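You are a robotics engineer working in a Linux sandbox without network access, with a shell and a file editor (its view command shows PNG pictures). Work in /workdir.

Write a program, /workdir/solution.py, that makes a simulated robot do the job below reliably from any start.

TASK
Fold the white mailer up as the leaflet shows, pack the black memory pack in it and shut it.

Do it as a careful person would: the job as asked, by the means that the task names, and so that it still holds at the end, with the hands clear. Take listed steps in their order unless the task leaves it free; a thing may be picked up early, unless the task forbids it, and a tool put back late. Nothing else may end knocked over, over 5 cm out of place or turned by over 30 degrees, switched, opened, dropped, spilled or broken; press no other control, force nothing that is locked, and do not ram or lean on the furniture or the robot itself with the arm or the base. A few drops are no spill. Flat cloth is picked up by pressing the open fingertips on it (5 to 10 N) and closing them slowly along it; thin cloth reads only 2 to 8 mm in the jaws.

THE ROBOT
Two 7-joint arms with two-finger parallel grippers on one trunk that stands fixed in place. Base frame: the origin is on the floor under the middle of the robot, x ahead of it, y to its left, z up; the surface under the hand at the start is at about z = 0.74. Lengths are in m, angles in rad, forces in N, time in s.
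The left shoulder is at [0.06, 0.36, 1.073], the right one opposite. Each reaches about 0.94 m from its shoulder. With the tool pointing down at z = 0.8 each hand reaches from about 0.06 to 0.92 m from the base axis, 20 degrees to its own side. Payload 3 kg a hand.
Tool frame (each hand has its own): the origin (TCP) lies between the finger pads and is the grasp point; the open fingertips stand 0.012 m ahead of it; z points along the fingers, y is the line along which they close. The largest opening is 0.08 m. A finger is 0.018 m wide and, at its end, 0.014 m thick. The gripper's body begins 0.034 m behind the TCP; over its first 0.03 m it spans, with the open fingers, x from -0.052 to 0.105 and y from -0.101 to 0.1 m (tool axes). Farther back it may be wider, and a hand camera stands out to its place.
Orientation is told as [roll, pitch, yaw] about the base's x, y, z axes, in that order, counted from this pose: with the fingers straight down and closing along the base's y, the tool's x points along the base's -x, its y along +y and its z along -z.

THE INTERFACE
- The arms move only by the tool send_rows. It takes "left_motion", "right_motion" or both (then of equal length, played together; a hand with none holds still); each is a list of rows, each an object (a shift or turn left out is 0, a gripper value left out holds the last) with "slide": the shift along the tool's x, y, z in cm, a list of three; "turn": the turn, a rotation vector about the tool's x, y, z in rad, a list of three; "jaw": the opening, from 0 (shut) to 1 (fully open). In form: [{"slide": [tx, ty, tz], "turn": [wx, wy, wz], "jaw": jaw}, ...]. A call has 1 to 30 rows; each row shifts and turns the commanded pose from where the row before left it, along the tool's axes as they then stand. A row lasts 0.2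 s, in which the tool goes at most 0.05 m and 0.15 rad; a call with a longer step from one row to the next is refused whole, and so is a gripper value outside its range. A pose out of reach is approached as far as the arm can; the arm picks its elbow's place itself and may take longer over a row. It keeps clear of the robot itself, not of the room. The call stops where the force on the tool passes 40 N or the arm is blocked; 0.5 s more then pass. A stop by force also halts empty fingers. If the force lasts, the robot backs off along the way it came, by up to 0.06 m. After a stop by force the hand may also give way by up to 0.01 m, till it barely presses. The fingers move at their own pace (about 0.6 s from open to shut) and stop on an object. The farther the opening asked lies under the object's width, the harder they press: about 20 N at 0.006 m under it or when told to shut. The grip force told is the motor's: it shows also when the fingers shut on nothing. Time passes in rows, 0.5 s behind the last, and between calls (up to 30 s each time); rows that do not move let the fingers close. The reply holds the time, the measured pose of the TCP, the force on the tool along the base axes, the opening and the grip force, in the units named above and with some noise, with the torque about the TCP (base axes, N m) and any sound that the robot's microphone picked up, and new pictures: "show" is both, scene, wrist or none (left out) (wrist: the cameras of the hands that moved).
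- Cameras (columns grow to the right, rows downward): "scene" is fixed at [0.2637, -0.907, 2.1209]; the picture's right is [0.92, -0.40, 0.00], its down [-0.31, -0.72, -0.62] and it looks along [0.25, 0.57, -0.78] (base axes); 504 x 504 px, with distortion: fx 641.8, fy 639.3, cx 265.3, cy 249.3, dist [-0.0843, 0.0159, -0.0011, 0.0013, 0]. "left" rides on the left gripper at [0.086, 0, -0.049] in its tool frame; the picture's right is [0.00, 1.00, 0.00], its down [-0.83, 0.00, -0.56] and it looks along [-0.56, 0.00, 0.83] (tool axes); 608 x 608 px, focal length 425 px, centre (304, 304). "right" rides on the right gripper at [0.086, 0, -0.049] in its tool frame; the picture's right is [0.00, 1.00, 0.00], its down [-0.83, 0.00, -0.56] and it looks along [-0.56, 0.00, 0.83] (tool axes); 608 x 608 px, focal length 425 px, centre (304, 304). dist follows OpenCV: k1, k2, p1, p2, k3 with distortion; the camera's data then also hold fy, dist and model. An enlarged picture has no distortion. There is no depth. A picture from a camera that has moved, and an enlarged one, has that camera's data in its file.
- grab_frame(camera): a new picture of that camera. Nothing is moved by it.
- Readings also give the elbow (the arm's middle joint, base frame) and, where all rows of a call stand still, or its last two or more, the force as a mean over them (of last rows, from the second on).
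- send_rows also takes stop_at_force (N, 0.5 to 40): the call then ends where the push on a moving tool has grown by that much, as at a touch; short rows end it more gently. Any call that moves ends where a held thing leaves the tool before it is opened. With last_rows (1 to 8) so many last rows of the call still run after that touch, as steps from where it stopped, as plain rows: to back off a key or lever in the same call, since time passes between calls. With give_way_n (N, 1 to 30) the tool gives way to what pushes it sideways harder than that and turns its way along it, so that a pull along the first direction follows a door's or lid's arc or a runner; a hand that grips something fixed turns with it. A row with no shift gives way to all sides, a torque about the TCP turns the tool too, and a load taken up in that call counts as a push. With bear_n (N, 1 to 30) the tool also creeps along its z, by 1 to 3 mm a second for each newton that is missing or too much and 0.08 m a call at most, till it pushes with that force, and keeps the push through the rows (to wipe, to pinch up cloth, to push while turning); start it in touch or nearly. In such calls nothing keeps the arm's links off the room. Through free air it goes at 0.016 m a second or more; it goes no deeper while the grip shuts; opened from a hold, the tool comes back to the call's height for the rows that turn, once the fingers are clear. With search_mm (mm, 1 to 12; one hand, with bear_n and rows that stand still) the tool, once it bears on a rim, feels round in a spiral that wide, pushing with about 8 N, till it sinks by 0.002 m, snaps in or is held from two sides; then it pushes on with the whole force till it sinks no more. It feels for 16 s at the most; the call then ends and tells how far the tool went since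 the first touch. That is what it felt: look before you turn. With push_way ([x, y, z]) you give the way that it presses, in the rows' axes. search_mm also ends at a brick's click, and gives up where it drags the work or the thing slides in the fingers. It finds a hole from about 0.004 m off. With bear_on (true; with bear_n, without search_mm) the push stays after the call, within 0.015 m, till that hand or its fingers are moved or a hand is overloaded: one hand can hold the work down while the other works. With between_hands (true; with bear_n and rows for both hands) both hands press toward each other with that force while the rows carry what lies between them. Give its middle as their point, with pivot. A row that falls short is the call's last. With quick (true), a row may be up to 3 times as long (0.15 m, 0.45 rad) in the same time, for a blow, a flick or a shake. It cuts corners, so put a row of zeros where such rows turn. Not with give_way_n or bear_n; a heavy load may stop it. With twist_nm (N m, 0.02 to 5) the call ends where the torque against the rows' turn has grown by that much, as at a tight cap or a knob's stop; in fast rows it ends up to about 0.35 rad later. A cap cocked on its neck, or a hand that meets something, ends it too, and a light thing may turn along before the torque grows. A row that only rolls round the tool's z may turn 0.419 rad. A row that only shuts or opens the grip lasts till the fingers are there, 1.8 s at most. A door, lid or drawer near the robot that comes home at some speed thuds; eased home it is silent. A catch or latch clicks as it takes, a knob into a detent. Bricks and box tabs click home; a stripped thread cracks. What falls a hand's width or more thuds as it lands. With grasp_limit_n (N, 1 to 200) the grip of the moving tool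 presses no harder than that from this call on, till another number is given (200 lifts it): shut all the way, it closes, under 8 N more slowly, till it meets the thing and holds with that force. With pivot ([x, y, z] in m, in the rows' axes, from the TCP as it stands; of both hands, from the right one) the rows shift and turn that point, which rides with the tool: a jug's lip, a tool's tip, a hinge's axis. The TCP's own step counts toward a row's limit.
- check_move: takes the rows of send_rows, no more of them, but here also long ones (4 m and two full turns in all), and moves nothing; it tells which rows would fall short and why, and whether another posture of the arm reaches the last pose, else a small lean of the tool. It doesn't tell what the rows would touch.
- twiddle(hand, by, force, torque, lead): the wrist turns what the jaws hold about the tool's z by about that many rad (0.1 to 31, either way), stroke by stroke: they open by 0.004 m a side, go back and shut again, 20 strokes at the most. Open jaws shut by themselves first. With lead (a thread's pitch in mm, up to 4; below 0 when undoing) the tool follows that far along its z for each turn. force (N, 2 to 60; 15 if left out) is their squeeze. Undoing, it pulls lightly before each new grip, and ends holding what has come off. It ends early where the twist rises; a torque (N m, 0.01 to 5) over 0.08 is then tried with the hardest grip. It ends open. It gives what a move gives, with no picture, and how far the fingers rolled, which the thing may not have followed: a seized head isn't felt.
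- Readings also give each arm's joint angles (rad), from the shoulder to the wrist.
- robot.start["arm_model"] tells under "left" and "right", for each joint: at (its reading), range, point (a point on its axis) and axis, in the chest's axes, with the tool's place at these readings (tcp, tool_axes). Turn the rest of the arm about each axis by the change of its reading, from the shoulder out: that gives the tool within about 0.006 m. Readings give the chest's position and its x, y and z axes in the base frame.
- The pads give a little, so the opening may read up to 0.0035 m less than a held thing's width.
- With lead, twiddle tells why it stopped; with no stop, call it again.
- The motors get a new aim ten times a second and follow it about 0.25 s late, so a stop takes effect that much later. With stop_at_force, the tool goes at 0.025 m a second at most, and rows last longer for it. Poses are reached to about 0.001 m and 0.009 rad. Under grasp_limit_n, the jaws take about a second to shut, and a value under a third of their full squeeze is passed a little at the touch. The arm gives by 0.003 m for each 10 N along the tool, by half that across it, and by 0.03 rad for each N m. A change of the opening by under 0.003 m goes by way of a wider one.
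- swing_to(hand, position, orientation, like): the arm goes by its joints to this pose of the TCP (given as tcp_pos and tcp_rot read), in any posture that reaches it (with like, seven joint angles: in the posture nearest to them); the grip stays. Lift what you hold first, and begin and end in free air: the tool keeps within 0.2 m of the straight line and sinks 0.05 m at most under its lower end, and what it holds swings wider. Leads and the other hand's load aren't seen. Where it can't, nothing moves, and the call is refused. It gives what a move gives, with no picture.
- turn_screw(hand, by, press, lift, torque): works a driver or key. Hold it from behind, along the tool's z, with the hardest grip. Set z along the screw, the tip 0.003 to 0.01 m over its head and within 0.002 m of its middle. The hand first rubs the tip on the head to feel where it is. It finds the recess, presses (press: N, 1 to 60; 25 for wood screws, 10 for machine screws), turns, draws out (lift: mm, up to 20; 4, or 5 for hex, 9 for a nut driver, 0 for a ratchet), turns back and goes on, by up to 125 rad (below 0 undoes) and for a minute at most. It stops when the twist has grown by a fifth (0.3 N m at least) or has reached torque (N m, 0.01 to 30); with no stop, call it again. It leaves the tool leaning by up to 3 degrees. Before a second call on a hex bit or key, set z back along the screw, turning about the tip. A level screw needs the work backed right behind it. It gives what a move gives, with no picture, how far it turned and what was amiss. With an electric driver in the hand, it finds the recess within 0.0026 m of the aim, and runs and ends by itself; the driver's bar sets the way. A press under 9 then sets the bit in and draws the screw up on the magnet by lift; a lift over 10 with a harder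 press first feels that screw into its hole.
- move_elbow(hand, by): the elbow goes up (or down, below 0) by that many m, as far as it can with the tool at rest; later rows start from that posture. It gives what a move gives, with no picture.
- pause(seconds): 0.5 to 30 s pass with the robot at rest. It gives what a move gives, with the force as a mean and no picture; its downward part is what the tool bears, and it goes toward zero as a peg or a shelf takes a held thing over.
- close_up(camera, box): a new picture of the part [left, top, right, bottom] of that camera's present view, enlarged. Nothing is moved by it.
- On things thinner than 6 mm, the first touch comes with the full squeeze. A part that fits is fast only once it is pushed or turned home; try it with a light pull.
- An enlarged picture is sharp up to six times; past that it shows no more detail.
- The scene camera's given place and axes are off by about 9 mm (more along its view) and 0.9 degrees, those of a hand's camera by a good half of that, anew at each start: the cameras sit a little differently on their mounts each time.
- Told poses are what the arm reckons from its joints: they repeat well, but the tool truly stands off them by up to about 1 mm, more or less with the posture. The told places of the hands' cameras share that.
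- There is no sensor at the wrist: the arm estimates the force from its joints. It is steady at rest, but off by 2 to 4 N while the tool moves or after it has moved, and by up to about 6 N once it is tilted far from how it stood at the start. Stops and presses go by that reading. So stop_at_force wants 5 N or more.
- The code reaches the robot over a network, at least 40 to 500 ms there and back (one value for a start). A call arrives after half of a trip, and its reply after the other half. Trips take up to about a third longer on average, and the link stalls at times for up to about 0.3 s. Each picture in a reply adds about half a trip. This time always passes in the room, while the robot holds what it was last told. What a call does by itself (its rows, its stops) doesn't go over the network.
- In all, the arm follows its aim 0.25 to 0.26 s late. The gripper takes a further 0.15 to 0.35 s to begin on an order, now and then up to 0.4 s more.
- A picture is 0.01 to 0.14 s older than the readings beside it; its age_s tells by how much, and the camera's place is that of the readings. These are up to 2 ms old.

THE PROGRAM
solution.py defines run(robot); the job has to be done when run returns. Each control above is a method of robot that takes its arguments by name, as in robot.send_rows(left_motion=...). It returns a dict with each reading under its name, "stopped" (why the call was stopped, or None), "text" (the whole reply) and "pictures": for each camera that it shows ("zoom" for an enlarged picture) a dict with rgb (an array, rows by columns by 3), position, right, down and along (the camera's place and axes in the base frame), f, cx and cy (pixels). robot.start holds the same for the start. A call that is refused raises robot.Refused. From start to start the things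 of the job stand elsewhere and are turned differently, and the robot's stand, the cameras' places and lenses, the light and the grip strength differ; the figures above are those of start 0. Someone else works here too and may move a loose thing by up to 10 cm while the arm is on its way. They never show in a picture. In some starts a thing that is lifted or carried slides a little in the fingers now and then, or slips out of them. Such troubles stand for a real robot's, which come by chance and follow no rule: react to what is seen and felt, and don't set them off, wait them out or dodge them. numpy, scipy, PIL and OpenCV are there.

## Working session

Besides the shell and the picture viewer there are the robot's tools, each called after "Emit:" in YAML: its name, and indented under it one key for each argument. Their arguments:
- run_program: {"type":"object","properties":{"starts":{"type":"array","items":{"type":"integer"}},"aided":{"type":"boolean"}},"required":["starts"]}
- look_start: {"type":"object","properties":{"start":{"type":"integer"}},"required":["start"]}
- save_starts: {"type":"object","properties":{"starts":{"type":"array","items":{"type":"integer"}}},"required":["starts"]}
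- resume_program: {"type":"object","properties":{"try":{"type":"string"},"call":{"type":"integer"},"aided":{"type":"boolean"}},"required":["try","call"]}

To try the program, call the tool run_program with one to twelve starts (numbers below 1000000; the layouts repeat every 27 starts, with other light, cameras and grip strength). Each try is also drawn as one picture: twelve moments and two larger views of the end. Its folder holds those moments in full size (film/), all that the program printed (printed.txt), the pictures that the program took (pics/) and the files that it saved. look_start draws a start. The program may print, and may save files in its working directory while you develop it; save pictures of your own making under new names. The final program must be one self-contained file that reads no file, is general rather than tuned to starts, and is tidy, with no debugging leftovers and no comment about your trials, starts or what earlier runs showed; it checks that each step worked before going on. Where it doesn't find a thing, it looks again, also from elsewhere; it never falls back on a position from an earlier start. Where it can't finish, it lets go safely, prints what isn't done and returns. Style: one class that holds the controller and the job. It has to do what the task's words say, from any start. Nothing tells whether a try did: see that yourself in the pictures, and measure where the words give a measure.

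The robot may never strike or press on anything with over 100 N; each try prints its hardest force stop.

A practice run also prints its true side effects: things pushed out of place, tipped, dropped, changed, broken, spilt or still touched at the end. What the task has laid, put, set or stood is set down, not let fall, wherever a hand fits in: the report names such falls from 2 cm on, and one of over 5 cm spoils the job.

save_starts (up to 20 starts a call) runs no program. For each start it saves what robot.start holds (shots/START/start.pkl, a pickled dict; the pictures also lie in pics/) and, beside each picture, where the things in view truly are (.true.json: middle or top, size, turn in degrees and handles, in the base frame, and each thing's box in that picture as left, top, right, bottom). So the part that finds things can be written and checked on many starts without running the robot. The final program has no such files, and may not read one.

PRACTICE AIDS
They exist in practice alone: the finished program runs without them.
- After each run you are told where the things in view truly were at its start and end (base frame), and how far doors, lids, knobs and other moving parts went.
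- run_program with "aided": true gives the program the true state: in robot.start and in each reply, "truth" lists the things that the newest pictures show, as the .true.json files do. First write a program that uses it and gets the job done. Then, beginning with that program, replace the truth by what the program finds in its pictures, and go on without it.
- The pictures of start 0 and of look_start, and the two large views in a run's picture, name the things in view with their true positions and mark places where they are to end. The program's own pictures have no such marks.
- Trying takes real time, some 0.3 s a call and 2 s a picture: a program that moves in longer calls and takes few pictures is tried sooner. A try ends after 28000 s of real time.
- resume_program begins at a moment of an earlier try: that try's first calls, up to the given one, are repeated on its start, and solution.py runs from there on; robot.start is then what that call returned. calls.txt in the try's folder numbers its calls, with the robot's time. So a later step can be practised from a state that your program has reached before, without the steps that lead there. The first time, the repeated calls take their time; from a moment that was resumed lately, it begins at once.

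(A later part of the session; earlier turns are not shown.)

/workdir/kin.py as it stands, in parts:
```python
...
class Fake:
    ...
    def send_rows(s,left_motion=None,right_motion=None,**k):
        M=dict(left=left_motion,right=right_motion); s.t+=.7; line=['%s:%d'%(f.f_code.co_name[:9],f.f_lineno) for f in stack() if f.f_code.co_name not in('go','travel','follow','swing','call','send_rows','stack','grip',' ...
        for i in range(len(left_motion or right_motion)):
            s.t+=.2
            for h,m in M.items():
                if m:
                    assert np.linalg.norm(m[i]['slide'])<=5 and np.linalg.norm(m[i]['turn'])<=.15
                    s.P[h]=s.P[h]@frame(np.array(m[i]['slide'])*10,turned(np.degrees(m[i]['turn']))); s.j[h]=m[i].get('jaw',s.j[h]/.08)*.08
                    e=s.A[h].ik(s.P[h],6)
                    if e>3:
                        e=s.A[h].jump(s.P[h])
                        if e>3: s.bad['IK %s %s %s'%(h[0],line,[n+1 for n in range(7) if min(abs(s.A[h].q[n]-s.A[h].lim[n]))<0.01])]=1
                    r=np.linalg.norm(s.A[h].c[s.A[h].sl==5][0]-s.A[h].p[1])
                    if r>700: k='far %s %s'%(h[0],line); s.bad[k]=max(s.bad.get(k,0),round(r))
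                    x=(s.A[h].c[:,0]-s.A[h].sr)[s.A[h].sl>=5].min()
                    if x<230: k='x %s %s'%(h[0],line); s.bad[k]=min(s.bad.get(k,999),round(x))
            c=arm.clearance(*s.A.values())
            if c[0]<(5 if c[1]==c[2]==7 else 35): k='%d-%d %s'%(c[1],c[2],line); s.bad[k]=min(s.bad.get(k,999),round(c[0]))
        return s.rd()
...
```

```bash
cd /workdir; sed -i "s/not in('go','travel','follow',/not in('go','send','travel','follow',/" kin.py; for s in 0 4 22 26; do echo "== $s"; grep -v "cal True\|pack \[" runs/041_start$s/log.txt | cut -c1-190; done
```

```text
== 0
site [559. -65.] edge 474.0 lid 689.0
[47] 83s  [569.8 -37.1 175.4] [0.55] clicks 0 err [-0.2 -0.1 -0.6] tilt 0 | 
[60] 111s  [565. -51. 184.] [0.53] clicks 0 err [-0. -0.  0.] tilt 0 | o+ 0/-2
[73] 140s  [564.9 -50.2 184. ] [0.53] clicks 0 err [-0.1 -0.2  0. ] tilt 0 | o+ 0/-2
[86] 167s  [557.3 -64.4 192.8] [0.56] clicks 0 err [-0.7 -0.4 -0.2] tilt 0 | 
   truth {}
[137] 271s Raising the front wall [559.2 -71.2 193. ] [] clicks 0 err [-0.8 -0.2  0. ] tilt 0 | front 0/0
   truth {'front': 84, 'fe+': -6, 'fe-': -6}
[166] 331s Raising the front wall [561.2 -75.2 193. ] [] clicks 0 err [-0.8 -0.2  0. ] tilt 0 | front 84/84
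   truth {'front': 84, 'fe+': -6, 'fe-': -6}
[179] 353s Turning the mailer [557.2 -62.2 225. ] [] clicks 0 err [-0.8 -0.2  0. ] tilt 0 | 
   truth {'front': 84, 'back': 87, 'fe+': -6, 'be+': -13, 'fe-': -6}
[205] 413s Raising the back wall [555.2 -59.2 224. ] [] clicks 0 err [-0.8 -0.2  0. ] tilt 0 | front 84/84 back 87/87 lid 0/0 tuck 1/1
   truth {'fe+': -6, 'be+': -13, 'fe-': -6, 'be-': -13}
[218] 434s Turning the mailer [557.2 -63.2 270. ] [] clicks 0 err [-0.8 -0.2  0. ] tilt 0 | 
   truth {'fe+': 87, 'be+': 84, 'fe-': -6, 'be-': -13}
[241] 492s Folding the ears in [556.2 -63.2 270. ] [] clicks 0 err [-0.8 -0.2  0. ] tilt 0 | front 84/? back 87/? fe+ 87/87 be+ 84/84
   truth {'fe+': 87, 'be+': 84, 'fe-': 87, 'be-': 83}
[262] 545s Folding the ears in [555.2 -64.2 270. ] [] clicks 0 err [-0.8 -0.2  0. ] tilt 0 | front 84/? back 87/? fe- 87/87 be- 83/83
   truth {'fe+': 87, 'be+': 84, 'fe-': 87, 'be-': 83, 'o-': 40}
[285] 587s Raising a side flap [555.2 -65.2 270. ] [] clicks 0 err [-0.8 -0.2  0. ] tilt 0 | front 84/? back 87/? o- 40/40 t- 1/1 i- 1/1
   [299] roll_inner_wall:933 stopped in row 2 (left hand): the held thing left the tool; the commanded pose is now the measured one
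   [308] press_wall_home:946 heard: click, click
   truth {'front': 90, 'fe+': 87, 'be+': 84, 'fe-': 90, 'be-': 89, 'o-': 89, 't-': 87, 'i-': 92}
[318] 643s Building a side wall [555.2 -64.2 270. ] [] clicks 2 err [-0.8 -0.2  0. ] tilt 0 | front 90/90 back 87/? o- 89/89
   truth {'front': 90, 'fe+': 87, 'be+': 84, 'fe-': 90, 'be-': 89, 'o-': 89, 't-': 87, 'i-': 92}
[342] 686s Raising a side flap [554.2 -65.2 270. ] [] clicks 0 err [-0.8 -0.2  0. ] tilt 0 | front 90/90 back 87/? o+ 0/0 t+ 0/0 i+ 0/?
   truth {'fe+': 87, 'be+': 84, 'fe-': 90, 'be-': 89, 'o-': 90, 't-': 87, 'i-': 92}
[366] 728s Raising a side flap [553.2 -64.2 270. ] [] clicks 0 err [-0.8 -0.2  0. ] tilt 0 | front 90/? back 87/? o+ 45/? t+ 1/1 i+ 1/1
   truth {'fe+': 90, 'be+': 90, 'o+': 90, 't+': 70, 'i+': 106, 'fe-': 90, 'o-': 89, 't-': 87, 'i-': 92}
[398] 784s Building a side wall [553.2 -66.2 270. ] [] clicks 0 err [-0.8 -0.2  0. ] tilt 0 | front 90/? back 87/? o+ 90/90
   [412] set_pack_down:645 stopped in row 6 (left hand): the force on the tool changed by as much as was asked; the commanded pose now lies on the row's line, as far along as th
   truth {'front': 90, 'fe+': 90, 'o+': 90, 't+': 70, 'i+': 106, 'fe-': 90, 'be-': 89, 'o-': 89, 't-': 87, 'i-': 92}
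[421] 822s Putting the pack in [553.2 -66.2 270. ] [] clicks 0 err [-0.8 -0.2  0. ] tilt 0 | 
   truth {'fe+': 87, 'be+': 85, 'o+': 43, 't+': 54, 'i+': 63, 'w+': 94, 'fe-': 90, 'be-': 90, 'o-': 90, 't-': 87, 'i-': 92}
[449] 874s Folding a wing in [552.2 -66.2 270. ] [] clicks 0 err [-0.8 -0.2  0. ] tilt 0 | lid 1/1 tuck 1/1 w+ 94/94
   truth {'fe+': 87, 'be+': 86, 'o+': 41, 't+': 55, 'i+': 63, 'w+': 92, 'fe-': 90, 'be-': 90, 'o-': 90, 't-': 87, 'i-': 93, 'w-': 91}
[473] 920s Folding a wing in [550.2 -66.2 270. ] [] clicks 0 err [-0.8 -0.2  0. ] tilt 0 | lid 0/0 tuck 1/1 w- 91/91
   truth {'front': 90, 'back': 90, 'fe+': 87, 'be+': 86, 'o+': 41, 't+': 55, 'i+': 63, 'w+': 92, 'fe-': 90, 'be-': 90, 't-': 86, 'i-': 93, 'w-': 91}
[487] 946s Turning the mailer [577.2 -62.2 180. ] [] clicks 0 err [-0.8 -0.2  0. ] tilt 0 | 
   [499] shut_lid:1015 stopped in row 20 (left hand): JOLT at 48 N 
   [501] shut_lid:1015 stopped in row 5 (left hand): JOLT at 46 N 
   [510] shut_lid:1021 stopped in row 4 (left hand): JOLT at 43 N 
   [512] shut_lid:1021 stopped in row 5 (left hand): JOLT at 42 N 
   [514] shut_lid:1021 stopped in row 6 (left hand): JOLT at 45 N 
   [516] shut_lid:1021 stopped in row 6 (left hand): JOLT at 47 N 
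   [518] shut_lid:1021 stopped in row 6 (left hand): JOLT at 46 N 
   [520] shut_lid:1021 stopped in row 6 (left hand): JOLT at 47 N 
   [522] shut_lid:1021 stopped in row 6 (left hand): JOLT at 49 N 
   [524] shut_lid:1021 stopped in row 7 (left hand): JOLT at 45 N 
   [526] shut_lid:1021 stopped in row 7 (left hand): JOLT at 44 N 
   [528] shut_lid:1021 stopped in row 7 (left hand): JOLT at 44 N 
   [530] shut_lid:1021 stopped in row 7 (left hand): JOLT at 44 N 
   [532] shut_lid:1021 stopped in row 7 (left hand): JOLT at 47 N 
   [534] shut_lid:1021 stopped in row 7 (left hand): JOLT at 49 N 
   [536] shut_lid:1021 stopped in row 7 (left hand): JOLT at 45 N 
   [538] shut_lid:1021 stopped in row 7 (left hand): JOLT at 44 N 
   [540] shut_lid:1021 stopped in row 7 (left hand): JOLT at 42 N 
   [542] shut_lid:1021 stopped in row 7 (left hand): JOLT at 43 N 
   [544] shut_lid:1021 stopped in row 7 (left hand): JOLT at 44 N 
   [546] shut_lid:1021 stopped in row 7 (left hand): JOLT at 42 N 
   [548] shut_lid:1021 stopped in row 7 (left hand): JOLT at 43 N 
   [550] shut_lid:1021 stopped in row 7 (left hand): JOLT at 43 N 
   [552] shut_lid:1021 stopped in row 7 (left hand): JOLT at 46 N 
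   [554] shut_lid:1021 stopped in row 7 (left hand): JOLT at 48 N 
   [556] shut_lid:1021 stopped in row 7 (left hand): JOLT at 48 N 
   [558] shut_lid:1021 stopped in row 7 (left hand): JOLT at 47 N 
   [560] shut_lid:1021 stopped in row 7 (left hand): JOLT at 44 N 
   [562] shut_lid:1021 stopped in row 7 (left hand): JOLT at 44 N 
   [564] shut_lid:1021 stopped in row 7 (left hand): JOLT at 46 N 
   [566] shut_lid:1021 stopped in row 7 (left hand): JOLT at 44 N 
   [568] shut_lid:1021 stopped in row 7 (left hand): JOLT at 46 N 
   [570] shut_lid:1021 stopped in row 7 (left hand): JOLT at 42 N 
   [572] shut_lid:1021 stopped in row 7 (left hand): JOLT at 46 N 
   [574] shut_lid:1021 stopped in row 7 (left hand): JOLT at 46 N 
   [576] shut_lid:1021 stopped in row 7 (left hand): JOLT at 46 N 
   [578] shut_lid:1021 stopped in row 7 (left hand): JOLT at 46 N 
   [580] shut_lid:1021 stopped in row 6 (left hand): JOLT at 46 N 
   [582] shut_lid:1021 stopped in row 7 (left hand): JOLT at 46 N 
   [584] shut_lid:1021 stopped in row 7 (left hand): JOLT at 45 N 
   [586] shut_lid:1021 stopped in row 7 (left hand): JOLT at 46 N 
   [588] shut_lid:1021 stopped in row 7 (left hand): JOLT at 46 N 
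   [590] shut_lid:1021 stopped in row 7 (left hand): JOLT at 46 N 
   [592] shut_lid:1021 stopped in row 7 (left hand): JOLT at 46 N 
   [594] shut_lid:1021 stopped in row 6 (left hand): JOLT at 44 N 
   [596] shut_lid:1021 stopped in row 7 (left hand): JOLT at 42 N 
   [598] shut_lid:1021 stopped in row 7 (left hand): JOLT at 43 N 
   [600] shut_lid:1021 stopped in row 7 (left hand): JOLT at 44 N 
   [602] shut_lid:1021 stopped in row 6 (left hand): JOLT at 46 N 
   [604] shut_lid:1021 stopped in row 7 (left hand): JOLT at 46 N 
   [606] shut_lid:1021 stopped in row 7 (left hand): JOLT at 46 N 
   [608] shut_lid:1021 stopped in row 7 (left hand): JOLT at 46 N 
   [610] shut_lid:1021 stopped in row 7 (left hand): JOLT at 44 N 
   [612] shut_lid:1021 stopped in row 7 (left hand): JOLT at 46 N 
   [614] shut_lid:1021 stopped in row 7 (left hand): JOLT at 44 N 
   [616] shut_lid:1021 stopped in row 6 (left hand): JOLT at 46 N 
   [618] shut_lid:1021 stopped in row 7 (left hand): JOLT at 46 N 
   [620] shut_lid:1021 stopped in row 7 (left hand): JOLT at 44 N 
   [622] shut_lid:1021 stopped in row 7 (left hand): JOLT at 46 N 
   [624] shut_lid:1021 stopped in row 7 (left hand): JOLT at 44 N 
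   [626] shut_lid:1021 stopped in row 7 (left hand): JOLT at 46 N 
   [628] shut_lid:1021 stopped in row 7 (left hand): JOLT at 46 N 
   [630] shut_lid:1021 stopped in row 7 (left hand): JOLT at 46 N 
   [632] shut_lid:1021 stopped in row 7 (left hand): JOLT at 46 N 
   [634] shut_lid:1021 stopped in row 7 (left hand): JOLT at 43 N 
   [636] shut_lid:1021 stopped in row 7 (left hand): JOLT at 45 N 
   [638] shut_lid:1021 stopped in row 7 (left hand): JOLT at 42 N 
   [640] shut_lid:1021 stopped in row 7 (left hand): JOLT at 42 N 
   [642] shut_lid:1021 stopped in row 7 (left hand): JOLT at 44 N 
   [644] shut_lid:1021 stopped in row 7 (left hand): JOLT at 42 N 
   [646] shut_lid:1021 stopped in row 7 (left hand): JOLT at 44 N 
   [648] shut_lid:1021 stopped in row 7 (left hand): JOLT at 44 N 
   [650] shut_lid:1021 stopped in row 7 (left hand): JOLT at 44 N 
   [652] shut_lid:1021 stopped in row 7 (left hand): JOLT at 42 N 
   [654] shut_lid:1021 stopped in row 6 (left hand): JOLT at 46 N 
   [656] shut_lid:1021 stopped in row 7 (left hand): JOLT at 46 N 
   [658] shut_lid:1021 stopped in row 7 (left hand): JOLT at 46 N 
   [660] shut_lid:1021 stopped in row 7 (left hand): JOLT at 48 N 
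   [662] shut_lid:1021 stopped in row 7 (left hand): JOLT at 42 N 
   [664] shut_lid:1021 stopped in row 7 (left hand): JOLT at 44 N 
   [666] shut_lid:1021 stopped in row 7 (left hand): JOLT at 47 N 
   [668] shut_lid:1021 stopped in row 7 (left hand): JOLT at 44 N 
   [670] shut_lid:1021 stopped in row 7 (left hand): JOLT at 49 N 
   [672] shut_lid:1021 stopped in row 7 (left hand): JOLT at 44 N 
   [674] shut_lid:1021 stopped in row 7 (left hand): JOLT at 46 N 
   [676] shut_lid:1021 stopped in row 7 (left hand): JOLT at 46 N 
   [678] shut_lid:1021 stopped in row 7 (left hand): JOLT at 46 N 
   [680] shut_lid:1021 stopped in row 7 (left hand): JOLT at 48 N 
   [682] shut_lid:1021 stopped in row 7 (left hand): JOLT at 44 N 
   [684] shut_lid:1021 stopped in row 7 (left hand): JOLT at 45 N 
   [686] shut_lid:1021 stopped in row 7 (left hand): JOLT at 44 N 
   [688] shut_lid:1021 stopped in row 7 (left hand): JOLT at 44 N 
   [690] shut_lid:1021 stopped in row 7 (left hand): JOLT at 44 N 
   [692] shut_lid:1021 stopped in row 6 (left hand): JOLT at 44 N 
   [694] shut_lid:1021 stopped in row 7 (left hand): JOLT at 44 N 
   [696] shut_lid:1021 stopped in row 7 (left hand): JOLT at 45 N 
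   [698] shut_lid:1021 stopped in row 7 (left hand): JOLT at 42 N 
   [700] shut_lid:1021 stopped in row 7 (left hand): JOLT at 44 N 
   [702] shut_lid:1021 stopped in row 7 (left hand): JOLT at 44 N 
   [704] shut_lid:1021 stopped in row 7 (left hand): JOLT at 44 N 
   [706] shut_lid:1021 stopped in row 6 (left hand): JOLT at 42 N 
   [708] shut_lid:1021 stopped in row 7 (left hand): JOLT at 42 N 
   [710] shut_lid:1021 stopped in row 7 (left hand): JOLT at 46 N 
   [712] shut_lid:1021 stopped in row 7 (left hand): JOLT at 43 N 
   [714] shut_lid:1021 stopped in row 7 (left hand): JOLT at 42 N 
   [716] shut_lid:1021 stopped in row 7 (left hand): JOLT at 47 N 
   [718] shut_lid:1021 stopped in row 7 (left hand): JOLT at 46 N 
   [720] shut_lid:1021 stopped in row 6 (left hand): JOLT at 45 N 
   [722] shut_lid:1021 stopped in row 6 (left hand): JOLT at 47 N 
   [724] shut_lid:1021 stopped in row 7 (left hand): JOLT at 45 N 
   [726] shut_lid:1021 stopped in row 7 (left hand): JOLT at 47 N 
   [728] shut_lid:1021 stopped in row 7 (left hand): JOLT at 44 N 
   [730] shut_lid:1021 stopped in row 7 (left hand): JOLT at 44 N 
   [732] shut_lid:1021 stopped in row 7 (left hand): JOLT at 44 N 
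   [734] shut_lid:1021 stopped in row 7 (left hand): JOLT at 47 N 
   [736] shut_lid:1021 stopped in row 7 (left hand): JOLT at 44 N 
   [738] shut_lid:1021 stopped in row 7 (left hand): JOLT at 46 N 
   [740] shut_lid:1021 stopped in row 7 (left hand): JOLT at 47 N 
   [742] shut_lid:1021 stopped in row 7 (left hand): JOLT at 44 N 
   [744] shut_lid:1021 stopped in row 7 (left hand): JOLT at 43 N 
   [746] shut_lid:1021 stopped in row 6 (left hand): JOLT at 46 N 
   [748] shut_lid:1021 stopped in row 7 (left hand): JOLT at 44 N 
   [750] shut_lid:1021 stopped in row 7 (left hand): JOLT at 42 N 
   [752] shut_lid:1021 stopped in row 7 (left hand): JOLT at 47 N 
   [754] shut_lid:1021 stopped in row 7 (left hand): JOLT at 47 N 
   [756] shut_lid:1021 stopped in row 7 (left hand): JOLT at 42 N 
   [758] shut_lid:1021 stopped in row 7 (left hand): JOLT at 44 N 
   [760] shut_lid:1021 stopped in row 7 (left hand): JOLT at 46 N 
   [762] shut_lid:1021 stopped in row 7 (left hand): JOLT at 44 N 
   [764] shut_lid:1021 stopped in row 7 (left hand): JOLT at 42 N 
   [766] shut_lid:1021 stopped in row 7 (left hand): JOLT at 45 N 
   [768] shut_lid:1021 stopped in row 7 (left hand): JOLT at 44 N 
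   [770] shut_lid:1021 stopped in row 6 (left hand): JOLT at 46 N 
   [772] shut_lid:1021 stopped in row 7 (left hand): JOLT at 47 N 
   [774] shut_lid:1021 stopped in row 7 (left hand): JOLT at 43 N 
   [776] shut_lid:1021 stopped in row 7 (left hand): JOLT at 40 N 
   [778] shut_lid:1021 stopped in row 7 (left hand): JOLT at 44 N 
   [780] shut_lid:1021 stopped in row 7 (left hand): JOLT at 42 N 
   [782] shut_lid:1021 stopped in row 7 (left hand): JOLT at 44 N 
   [784] shut_lid:1021 stopped in row 7 (left hand): JOLT at 42 N 
   [786] shut_lid:1021 stopped in row 7 (left hand): JOLT at 45 N 
   [788] shut_lid:1021 stopped in row 7 (left hand): JOLT at 43 N 
   [790] shut_lid:1021 stopped in row 7 (left hand): JOLT at 42 N 
   [792] shut_lid:1021 stopped in row 7 (left hand): JOLT at 42 N 
   [794] shut_lid:1021 stopped in row 7 (left hand): JOLT at 43 N 
   [796] shut_lid:1021 stopped in row 7 (left hand): JOLT at 45 N 
   [798] shut_lid:1021 stopped in row 7 (left hand): JOLT at 46 N 
   [800] shut_lid:1021 stopped in row 7 (left hand): JOLT at 46 N 
   [802] shut_lid:1021 stopped in row 7 (left hand): JOLT at 45 N 
   [804] shut_lid:1021 stopped in row 7 (left hand): JOLT at 42 N 
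   [806] shut_lid:1021 stopped in row 7 (left hand): JOLT at 44 N 
   [808] shut_lid:1021 stopped in row 7 (left hand): JOLT at 43 N 
   [810] shut_lid:1021 stopped in row 7 (left hand): JOLT at 45 N 
   [812] shut_lid:1021 stopped in row 7 (left hand): JOLT at 46 N 
   [814] shut_lid:1021 stopped in row 6 (left hand): JOLT at 47 N 
   [816] shut_lid:1021 stopped in row 6 (left hand): JOLT at 44 N 
   [818] shut_lid:1021 stopped in row 7 (left hand): JOLT at 47 N 
   [820] shut_lid:1021 stopped in row 7 (left hand): JOLT at 47 N 
   [822] shut_lid:1021 stopped in row 7 (left hand): JOLT at 47 N 
   [824] shut_lid:1021 stopped in row 7 (left hand): JOLT at 45 N 
   [826] shut_lid:1021 stopped in row 7 (left hand): JOLT at 42 N 
   [828] shut_lid:1021 stopped in row 7 (left hand): JOLT at 42 N 
   [830] shut_lid:1021 stopped in row 7 (left hand): JOLT at 45 N 
   [832] shut_lid:1021 stopped in row 7 (left hand): JOLT at 44 N 
   [834] shut_lid:1021 stopped in row 7 (left hand): JOLT at 44 N 
   [836] shut_lid:1021 stopped in row 6 (left hand): JOLT at 49 N 
< truncated lines 209-1816 >
... 90, 'be-': 90, 'o-': 90, 't-': 86, 'i-': 94}
[418] 790s Folding a wing in [536.8 -65.5 -90. ] [] clicks 0 err [-0.2 -0.5  0. ] tilt 0 | lid -1/-1 tuck 1/1 w+ 92/92
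   truth {'front': 90, 'fe+': 90, 'be+': 90, 'o+': 90, 't+': 90, 'i+': 89, 'w+': 92, 'fe-': 90, 'be-': 90, 'o-': 90, 't-': 86, 'i-': 94, 'w-': 93}
[441] 834s Folding a wing in [536.8 -66.5 -90. ] [] clicks 0 err [-0.2 -0.5  0. ] tilt 0 | lid 1/1 tuck 1/1 w- 93/93
   truth {'front': 90, 'back': 91, 'fe+': 90, 'be+': 90, 'o+': 90, 't+': 90, 'i+': 89, 'w+': 92, 'fe-': 90, 'be-': 90, 'o-': 90, 't-': 86, 'i-': 94, 'w-': 92}
[455] 860s Turning the mailer [ 547.8  -62.5 -180. ] [] clicks 0 err [-0.2 -0.5  0. ] tilt 0 | 
   truth {'front': 84, 'back': 84, 'lid': 60, 'tuck': -6, 'fe+': 89, 'be+': 89, 'o+': 89, 't+': 86, 'i+': 93, 'w+': 92, 'fe-': 89, 'o-': 89, 't-': 85, 'i-': 94, 'w-': 92}
[487] 938s Shutting the lid [ 548.8  -54.5 -180. ] [] clicks 0 err [-0.2 -0.5  0. ] tilt 0 | lid 60/60
   truth {'front': 84, 'back': 84, 'lid': 63, 'tuck': -6, 'fe+': 89, 'be+': 89, 'o+': 89, 't+': 86, 'i+': 93, 'w+': 92, 'fe-': 89, 'o-': 89, 't-': 85, 'i-': 94, 'w-': 92}
[519] 1017s Shutting the lid [ 548.8    8.5 -180. ] [] clicks 0 err [-0.2 -0.5  0. ] tilt 0 | lid 63/63
   truth {'front': 84, 'back': 85, 'lid': 63, 'tuck': -6, 'fe+': 89, 'o+': 89, 't+': 86, 'i+': 93, 'w+': 92, 'fe-': 89, 'o-': 89, 't-': 85, 'i-': 94, 'w-': 92}
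[552] 1096s Shutting the lid [ 547.8   71.5 -180. ] [] clicks 0 err [-0.2 -0.5  0. ] tilt 0 | lid 63/63
   truth {'front': 84, 'back': 86, 'lid': 63, 'tuck': -6, 'fe+': 89, 'o+': 89, 't+': 86, 'i+': 93, 'w+': 92, 'fe-': 89, 'o-': 89, 't-': 85, 'i-': 94, 'w-': 92}
[585] 1174s Shutting the lid [ 546.8  132.5 -180. ] [] clicks 0 err [-0.2 -0.5  0. ] tilt 0 | lid 63/63
The job is not done: Shutting the lid did not work.
== 22
site [ 550. -161.] edge 370.0 lid 695.0
   [42] set_pack_down:645 stopped in row 7 (left hand): the force on the tool changed by as much as was asked; the commanded pose now lies on the row's line, as far along as th
[61] 101s  [ 576.4 -212.7 -149.9] [0.17, 0.6] clicks 0 err [-0.6  1.3  0.1] tilt 0 | 
[73] 133s  [ 550.3 -160.5 -168.1] [0.67] clicks 0 err [-1.7  1.5 -0.1] tilt 0 | 
   truth {'front': 85, 'fe+': -7, 'fe-': -7}
[123] 235s Raising the front wall [ 551.6 -164.2 -168. ] [] clicks 0 err [-1.4  1.8  0. ] tilt 0 | front 85/85
   truth {'front': 85, 'fe+': -7, 'fe-': -7}
[136] 256s Turning the mailer [ 548.6 -158.2 -135. ] [] clicks 0 err [-1.4  1.8  0. ] tilt 0 | 
   truth {'front': 85, 'back': 87, 'fe+': -7, 'be+': -13, 'fe-': -7}
[161] 315s Raising the back wall [ 545.6 -154.2 -136. ] [] clicks 0 err [-1.4  1.8  0. ] tilt 0 | front 85/85 back 87/87 lid 1/1 tuck 1/1
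   truth {'fe+': -7, 'be+': -13, 'fe-': -7, 'be-': -13}
[173] 334s Turning the mailer [ 547.6 -160.2  -90. ] [] clicks 0 err [-1.4  1.8  0. ] tilt 0 | 
   truth {'fe+': 88, 'be+': 82, 'fe-': -7, 'be-': -13}
[195] 388s Folding the ears in [ 545.6 -160.2  -90. ] [] clicks 0 err [-1.4  1.8  0. ] tilt 0 | front 85/? back 87/? fe+ 88/88 be+ 82/82
   truth {'fe+': 87, 'be+': 82, 'fe-': 86, 'be-': 84}
[217] 442s Folding the ears in [ 543.6 -160.2  -90. ] [] clicks 0 err [-1.4  1.8  0. ] tilt 0 | front 85/? back 87/? fe- 86/86 be- 84/84
   truth {'fe+': 87, 'be+': 82, 'fe-': 86, 'be-': 84, 'o-': 40}
[240] 484s Raising a side flap [ 541.6 -162.2  -90. ] [] clicks 0 err [-1.4  1.8  0. ] tilt 0 | front 85/? back 87/? o- 40/40 t- 1/1 i- 1/1
   truth {'fe+': 87, 'be+': 82, 'fe-': 86, 'be-': 84, 'o-': 40, 't-': 39, 'i-': 64}
[271] 539s Building a side wall [ 540.6 -162.2  -90. ] [] clicks 0 err [-1.4  1.8  0. ] tilt 0 | front 85/? back 87/? o- 40/40
   [280] roll_inner_wall:930 stopped in row 4 (left hand): JOLT at 43 N 
   [282] roll_inner_wall:930 stopped in row 7 (left hand): JOLT at 47 N 
   [284] roll_inner_wall:930 stopped in row 7 (left hand): JOLT at 47 N 
   [286] roll_inner_wall:930 stopped in row 8 (left hand): JOLT at 51 N 
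   [288] roll_inner_wall:930 stopped in row 7 (left hand): JOLT at 48 N 
   [290] roll_inner_wall:930 stopped in row 7 (left hand): JOLT at 47 N 
   [292] roll_inner_wall:930 stopped in row 8 (left hand): JOLT at 48 N 
   [294] roll_inner_wall:930 stopped in row 8 (left hand): JOLT at 46 N 
   [296] roll_inner_wall:930 stopped in row 8 (left hand): JOLT at 47 N 
   [298] roll_inner_wall:930 stopped in row 8 (left hand): JOLT at 46 N 
   [300] roll_inner_wall:930 stopped in row 8 (left hand): JOLT at 43 N 
   [302] roll_inner_wall:930 stopped in row 8 (left hand): JOLT at 44 N 
   [304] roll_inner_wall:930 stopped in row 8 (left hand): JOLT at 45 N 
   [306] roll_inner_wall:930 stopped in row 8 (left hand): JOLT at 46 N 
   [308] roll_inner_wall:930 stopped in row 8 (left hand): JOLT at 45 N 
   [310] roll_inner_wall:930 stopped in row 8 (left hand): JOLT at 47 N 
   [312] roll_inner_wall:930 stopped in row 8 (left hand): JOLT at 46 N 
   [314] roll_inner_wall:930 stopped in row 8 (left hand): JOLT at 46 N 
   [316] roll_inner_wall:930 stopped in row 8 (left hand): JOLT at 45 N 
   [318] roll_inner_wall:930 stopped in row 8 (left hand): JOLT at 44 N 
   [320] roll_inner_wall:930 stopped in row 8 (left hand): JOLT at 44 N 
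   [322] roll_inner_wall:930 stopped in row 8 (left hand): JOLT at 44 N 
   [324] roll_inner_wall:930 stopped in row 8 (left hand): JOLT at 46 N 
   [326] roll_inner_wall:930 stopped in row 8 (left hand): JOLT at 43 N 
   [328] roll_inner_wall:930 stopped in row 8 (left hand): JOLT at 43 N 
   [330] roll_inner_wall:930 stopped in row 8 (left hand): JOLT at 46 N 
   [332] roll_inner_wall:930 stopped in row 8 (left hand): JOLT at 46 N 
   [334] roll_inner_wall:930 stopped in row 8 (left hand): JOLT at 46 N 
   [336] roll_inner_wall:930 stopped in row 8 (left hand): JOLT at 44 N 
   [338] roll_inner_wall:930 stopped in row 8 (left hand): JOLT at 45 N 
   [340] roll_inner_wall:930 stopped in row 8 (left hand): JOLT at 46 N 
   [342] roll_inner_wall:930 stopped in row 8 (left hand): JOLT at 47 N 
   [344] roll_inner_wall:930 stopped in row 8 (left hand): JOLT at 45 N 
   [346] roll_inner_wall:930 stopped in row 8 (left hand): JOLT at 47 N 
   [348] roll_inner_wall:930 stopped in row 8 (left hand): JOLT at 49 N 
   [350] roll_inner_wall:930 stopped in row 8 (left hand): JOLT at 45 N 
   [352] roll_inner_wall:930 stopped in row 8 (left hand): JOLT at 46 N 
   [354] roll_inner_wall:930 stopped in row 8 (left hand): JOLT at 47 N 
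   [356] roll_inner_wall:930 stopped in row 8 (left hand): JOLT at 46 N 
   [358] roll_inner_wall:930 stopped in row 8 (left hand): JOLT at 44 N 
   [360] roll_inner_wall:930 stopped in row 8 (left hand): JOLT at 45 N 
   [362] roll_inner_wall:930 stopped in row 8 (left hand): JOLT at 46 N 
   [364] roll_inner_wall:930 stopped in row 8 (left hand): JOLT at 44 N 
   [366] roll_inner_wall:930 stopped in row 8 (left hand): JOLT at 44 N 
   [368] roll_inner_wall:930 stopped in row 8 (left hand): JOLT at 44 N 
   [370] roll_inner_wall:930 stopped in row 8 (left hand): JOLT at 44 N 
   [372] roll_inner_wall:930 stopped in row 8 (left hand): JOLT at 47 N 
   [374] roll_inner_wall:930 stopped in row 8 (left hand): JOLT at 48 N 
   [376] roll_inner_wall:930 stopped in row 8 (left hand): JOLT at 47 N 
   [378] roll_inner_wall:930 stopped in row 8 (left hand): JOLT at 45 N 
   [380] roll_inner_wall:930 stopped in row 8 (left hand): JOLT at 46 N 
   [382] roll_inner_wall:930 stopped in row 8 (left hand): JOLT at 45 N 
   [384] roll_inner_wall:930 stopped in row 8 (left hand): JOLT at 45 N 
   [386] roll_inner_wall:930 stopped in row 8 (left hand): JOLT at 46 N 
   [388] roll_inner_wall:930 stopped in row 8 (left hand): JOLT at 46 N 
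   [390] roll_inner_wall:930 stopped in row 8 (left hand): JOLT at 46 N 
   [392] roll_inner_wall:930 stopped in row 8 (left hand): JOLT at 44 N 
   [394] roll_inner_wall:930 stopped in row 8 (left hand): JOLT at 46 N 
   [396] roll_inner_wall:930 stopped in row 8 (left hand): JOLT at 47 N 
   [398] roll_inner_wall:930 stopped in row 8 (left hand): JOLT at 47 N 
   [400] roll_inner_wall:930 stopped in row 8 (left hand): JOLT at 47 N 
   [402] roll_inner_wall:930 stopped in row 8 (left hand): JOLT at 44 N 
   [404] roll_inner_wall:930 stopped in row 8 (left hand): JOLT at 47 N 
   [406] roll_inner_wall:930 stopped in row 8 (left hand): JOLT at 43 N 
   [408] roll_inner_wall:930 stopped in row 8 (left hand): JOLT at 46 N 
   [410] roll_inner_wall:930 stopped in row 8 (left hand): JOLT at 46 N 
   [412] roll_inner_wall:930 stopped in row 8 (left hand): JOLT at 44 N 
   [414] roll_inner_wall:930 stopped in row 8 (left hand): JOLT at 46 N 
   [416] roll_inner_wall:930 stopped in row 8 (left hand): JOLT at 48 N 
   [418] roll_inner_wall:930 stopped in row 8 (left hand): JOLT at 48 N 
   [420] roll_inner_wall:930 stopped in row 8 (left hand): JOLT at 43 N 
   [422] roll_inner_wall:930 stopped in row 8 (left hand): JOLT at 47 N 
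   [424] roll_inner_wall:930 stopped in row 8 (left hand): JOLT at 45 N 
   [426] roll_inner_wall:930 stopped in row 8 (left hand): JOLT at 45 N 
   [428] roll_inner_wall:930 stopped in row 8 (left hand): JOLT at 48 N 
   [430] roll_inner_wall:930 stopped in row 8 (left hand): JOLT at 49 N 
   [432] roll_inner_wall:930 stopped in row 8 (left hand): JOLT at 47 N 
   [434] roll_inner_wall:930 stopped in row 8 (left hand): JOLT at 45 N 
   [436] roll_inner_wall:930 stopped in row 7 (left hand): JOLT at 46 N 
   [438] roll_inner_wall:930 stopped in row 7 (left hand): JOLT at 46 N 
   [440] roll_inner_wall:930 stopped in row 7 (left hand): JOLT at 45 N 
   [442] roll_inner_wall:930 stopped in row 7 (left hand): JOLT at 44 N 
   [444] roll_inner_wall:930 stopped in row 7 (left hand): JOLT at 46 N 
   [447] roll_inner_wall:931 stopped in row 3 (left hand): JOLT at 42 N 
   truth {'fe+': 87, 'be+': 82, 'fe-': 86, 'be-': 84, 'o-': 17, 't-': 67, 'i-': 43}
[471] 888s Building a side wall [ 538.6 -166.2  -90. ] [] clicks 0 err [-1.4  1.8  0. ] tilt 0 | front 85/? back 87/? o- 17/17
   truth {'fe+': 87, 'be+': 82, 'fe-': 86, 'be-': 84, 'o-': 18, 't-': 67, 'i-': 43}
[502] 940s Building a side wall [ 537.6 -165.2  -90. ] [] clicks 0 err [-1.4  1.8  0. ] tilt 0 | front 85/? back 87/? o- 18/18
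   truth {'fe+': 87, 'be+': 82, 'fe-': 86, 'be-': 84, 'o-': 17, 't-': 67, 'i-': 43}
[533] 992s Building a side wall [ 535.6 -165.2  -90. ] [] clicks 0 err [-1.4  1.8  0. ] tilt 0 | front 85/? back 87/? o- 17/17
The job is not done: Building a side wall did not work.
== 26
site [ 550. -213.] edge 426.0 lid 513.0
[46] 97s  [ 550.5 -212.3 -167.9] [0.66] clicks 0 err [ 0.5 -0.3  0.1] tilt 0 | 
   truth {'front': 86, 'fe+': -9, 'fe-': -9}
[96] 215s Raising the front wall [ 552.1 -216.4 -168. ] [] clicks 0 err [ 0.1 -0.4  0. ] tilt 0 | front 86/86
   truth {'front': 86, 'fe+': -9, 'fe-': -9}
[108] 239s Turning the mailer [ 513.1 -212.4 -135. ] [] clicks 0 err [ 0.1 -0.4  0. ] tilt 0 | 
   truth {'front': 85, 'back': 87, 'fe+': -9, 'be+': -13, 'fe-': -9}
[133] 305s Raising the back wall [ 510.1 -208.4 -137. ] [] clicks 0 err [ 0.1 -0.4  0. ] tilt 0 | front 85/85 back 87/87 lid 1/1 tuck 1/1
   truth {'fe+': -9, 'be+': -13, 'fe-': -9, 'be-': -13}
[145] 330s Turning the mailer [ 549.1 -214.4  -90. ] [] clicks 0 err [ 0.1 -0.4  0. ] tilt 0 | 
   truth {'fe+': 88, 'be+': 82, 'fe-': -9, 'be-': -13}
[167] 391s Folding the ears in [ 549.1 -214.4  -90. ] [] clicks 0 err [ 0.1 -0.4  0. ] tilt 0 | front 85/? back 87/? fe+ 88/88 be+ 82/82
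   truth {'fe+': 88, 'be+': 82, 'fe-': 87, 'be-': 85}
[189] 452s Folding the ears in [ 548.1 -214.4  -90. ] [] clicks 0 err [ 0.1 -0.4  0. ] tilt 0 | front 85/? back 87/? fe- 87/87 be- 85/85
   truth {'fe+': 88, 'be+': 82, 'fe-': 87, 'be-': 85, 'o-': 41}
[212] 500s Raising a side flap [ 547.1 -216.4  -90. ] [] clicks 0 err [ 0.1 -0.4  0. ] tilt 0 | front 85/? back 87/? o- 41/41 t- 1/1 i- 1/1
   [226] roll_inner_wall:933 stopped in row 2 (left hand): the held thing left the tool; the commanded pose is now the measured one
   [229] roll_inner_wall:935 heard: click, click
   truth {'front': 90, 'fe+': 88, 'be+': 82, 'fe-': 90, 'be-': 89, 'o-': 89, 't-': 89, 'i-': 90}
[244] 565s Building a side wall [ 547.1 -216.4  -90. ] [] clicks 2 err [ 0.1 -0.4  0. ] tilt 0 | front 90/90 back 87/? o- 89/89
   truth {'front': 90, 'fe+': 88, 'be+': 82, 'fe-': 90, 'be-': 89, 'o-': 89, 't-': 89, 'i-': 90}
[267] 615s Raising a side flap [ 547.1 -217.4  -90. ] [] clicks 0 err [ 0.1 -0.4  0. ] tilt 0 | front 90/90 back 87/? o+ 1/1 t+ -0/-0 i+ 0/?
   truth {'fe+': 88, 'be+': 82, 'o+': 41, 'fe-': 90, 'be-': 89, 'o-': 90, 't-': 89, 'i-': 90}
[290] 664s Raising a side flap [ 548.1 -216.4  -90. ] [] clicks 0 err [ 0.1 -0.4  0. ] tilt 0 | front 90/? back 87/? o+ 41/41 t+ 1/1 i+ 1/1
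   [302] roll_inner_wall:933 stopped in row 3 (right hand): the held thing left the tool; the commanded pose is now the measured one
   [305] roll_inner_wall:933 stopped in row 2 (right hand): the held thing left the tool; the commanded pose is now the measured one
   [307] roll_inner_wall:935 heard: click, click
   truth {'fe+': 90, 'be+': 89, 'o+': 89, 't+': 92, 'i+': 88, 'fe-': 90, 'be-': 89, 'o-': 89, 't-': 89, 'i-': 90}
[324] 731s Building a side wall [ 549.1 -217.4  -90. ] [] clicks 2 err [ 0.1 -0.4  0. ] tilt 0 | front 90/? back 87/? o+ 89/89
   [338] set_pack_down:645 stopped in row 8 (left hand): the force on the tool changed by as much as was asked; the commanded pose now lies on the row's line, as far along as th
   truth {'front': 90, 'fe+': 90, 'o+': 89, 't+': 92, 'i+': 88, 'fe-': 90, 'be-': 89, 'o-': 89, 't-': 89, 'i-': 90}
[346] 776s Putting the pack in [ 549.1 -217.4  -90. ] [] clicks 0 err [ 0.1 -0.4  0. ] tilt 0 | 
   truth {'fe+': 90, 'be+': 90, 'o+': 90, 't+': 91, 'i+': 88, 'w+': 94, 'fe-': 90, 'be-': 90, 'o-': 90, 't-': 89, 'i-': 90}
[374] 838s Folding a wing in [ 548.1 -218.4  -90. ] [] clicks 0 err [ 0.1 -0.4  0. ] tilt 0 | lid -1/-1 tuck 1/1 w+ 94/94
   truth {'fe+': 90, 'be+': 90, 'o+': 90, 't+': 91, 'i+': 88, 'w+': 94, 'fe-': 90, 'o-': 90, 't-': 89, 'i-': 90, 'w-': 91}
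[397] 890s Folding a wing in [ 545.1 -218.4  -90. ] [] clicks 0 err [ 0.1 -0.4  0. ] tilt 0 | lid -1/-1 tuck 1/1 w- 91/91
   truth {'front': 90, 'back': 91, 'fe+': 90, 'be+': 90, 'o+': 90, 't+': 91, 'i+': 88, 'w+': 94, 'fe-': 90, 'o-': 90, 't-': 89, 'i-': 91, 'w-': 91}
[411] 920s Turning the mailer [ 552.1 -212.4 -180. ] [] clicks 0 err [ 0.1 -0.4  0. ] tilt 0 | 
   [427] shut_lid:1020 stopped in row 3 (left hand): the held thing left the tool; the commanded pose is now the measured one
   [430] shut_lid:1020 stopped in row 3 (left hand): the held thing left the tool; the commanded pose is now the measured one
   truth {'front': 89, 'back': 91, 'lid': 90, 'tuck': 89, 'o+': 90, 't+': 91, 'i+': 88, 'w+': 94, 'o-': 90, 't-': 89, 'i-': 91, 'w-': 90}
[445] 1013s Shutting the lid [ 553.1 -196.4 -180. ] [] clicks 0 err [ 0.1 -0.4  0. ] tilt 0 | lid 90/90
The mailer is folded, packed and shut.
```

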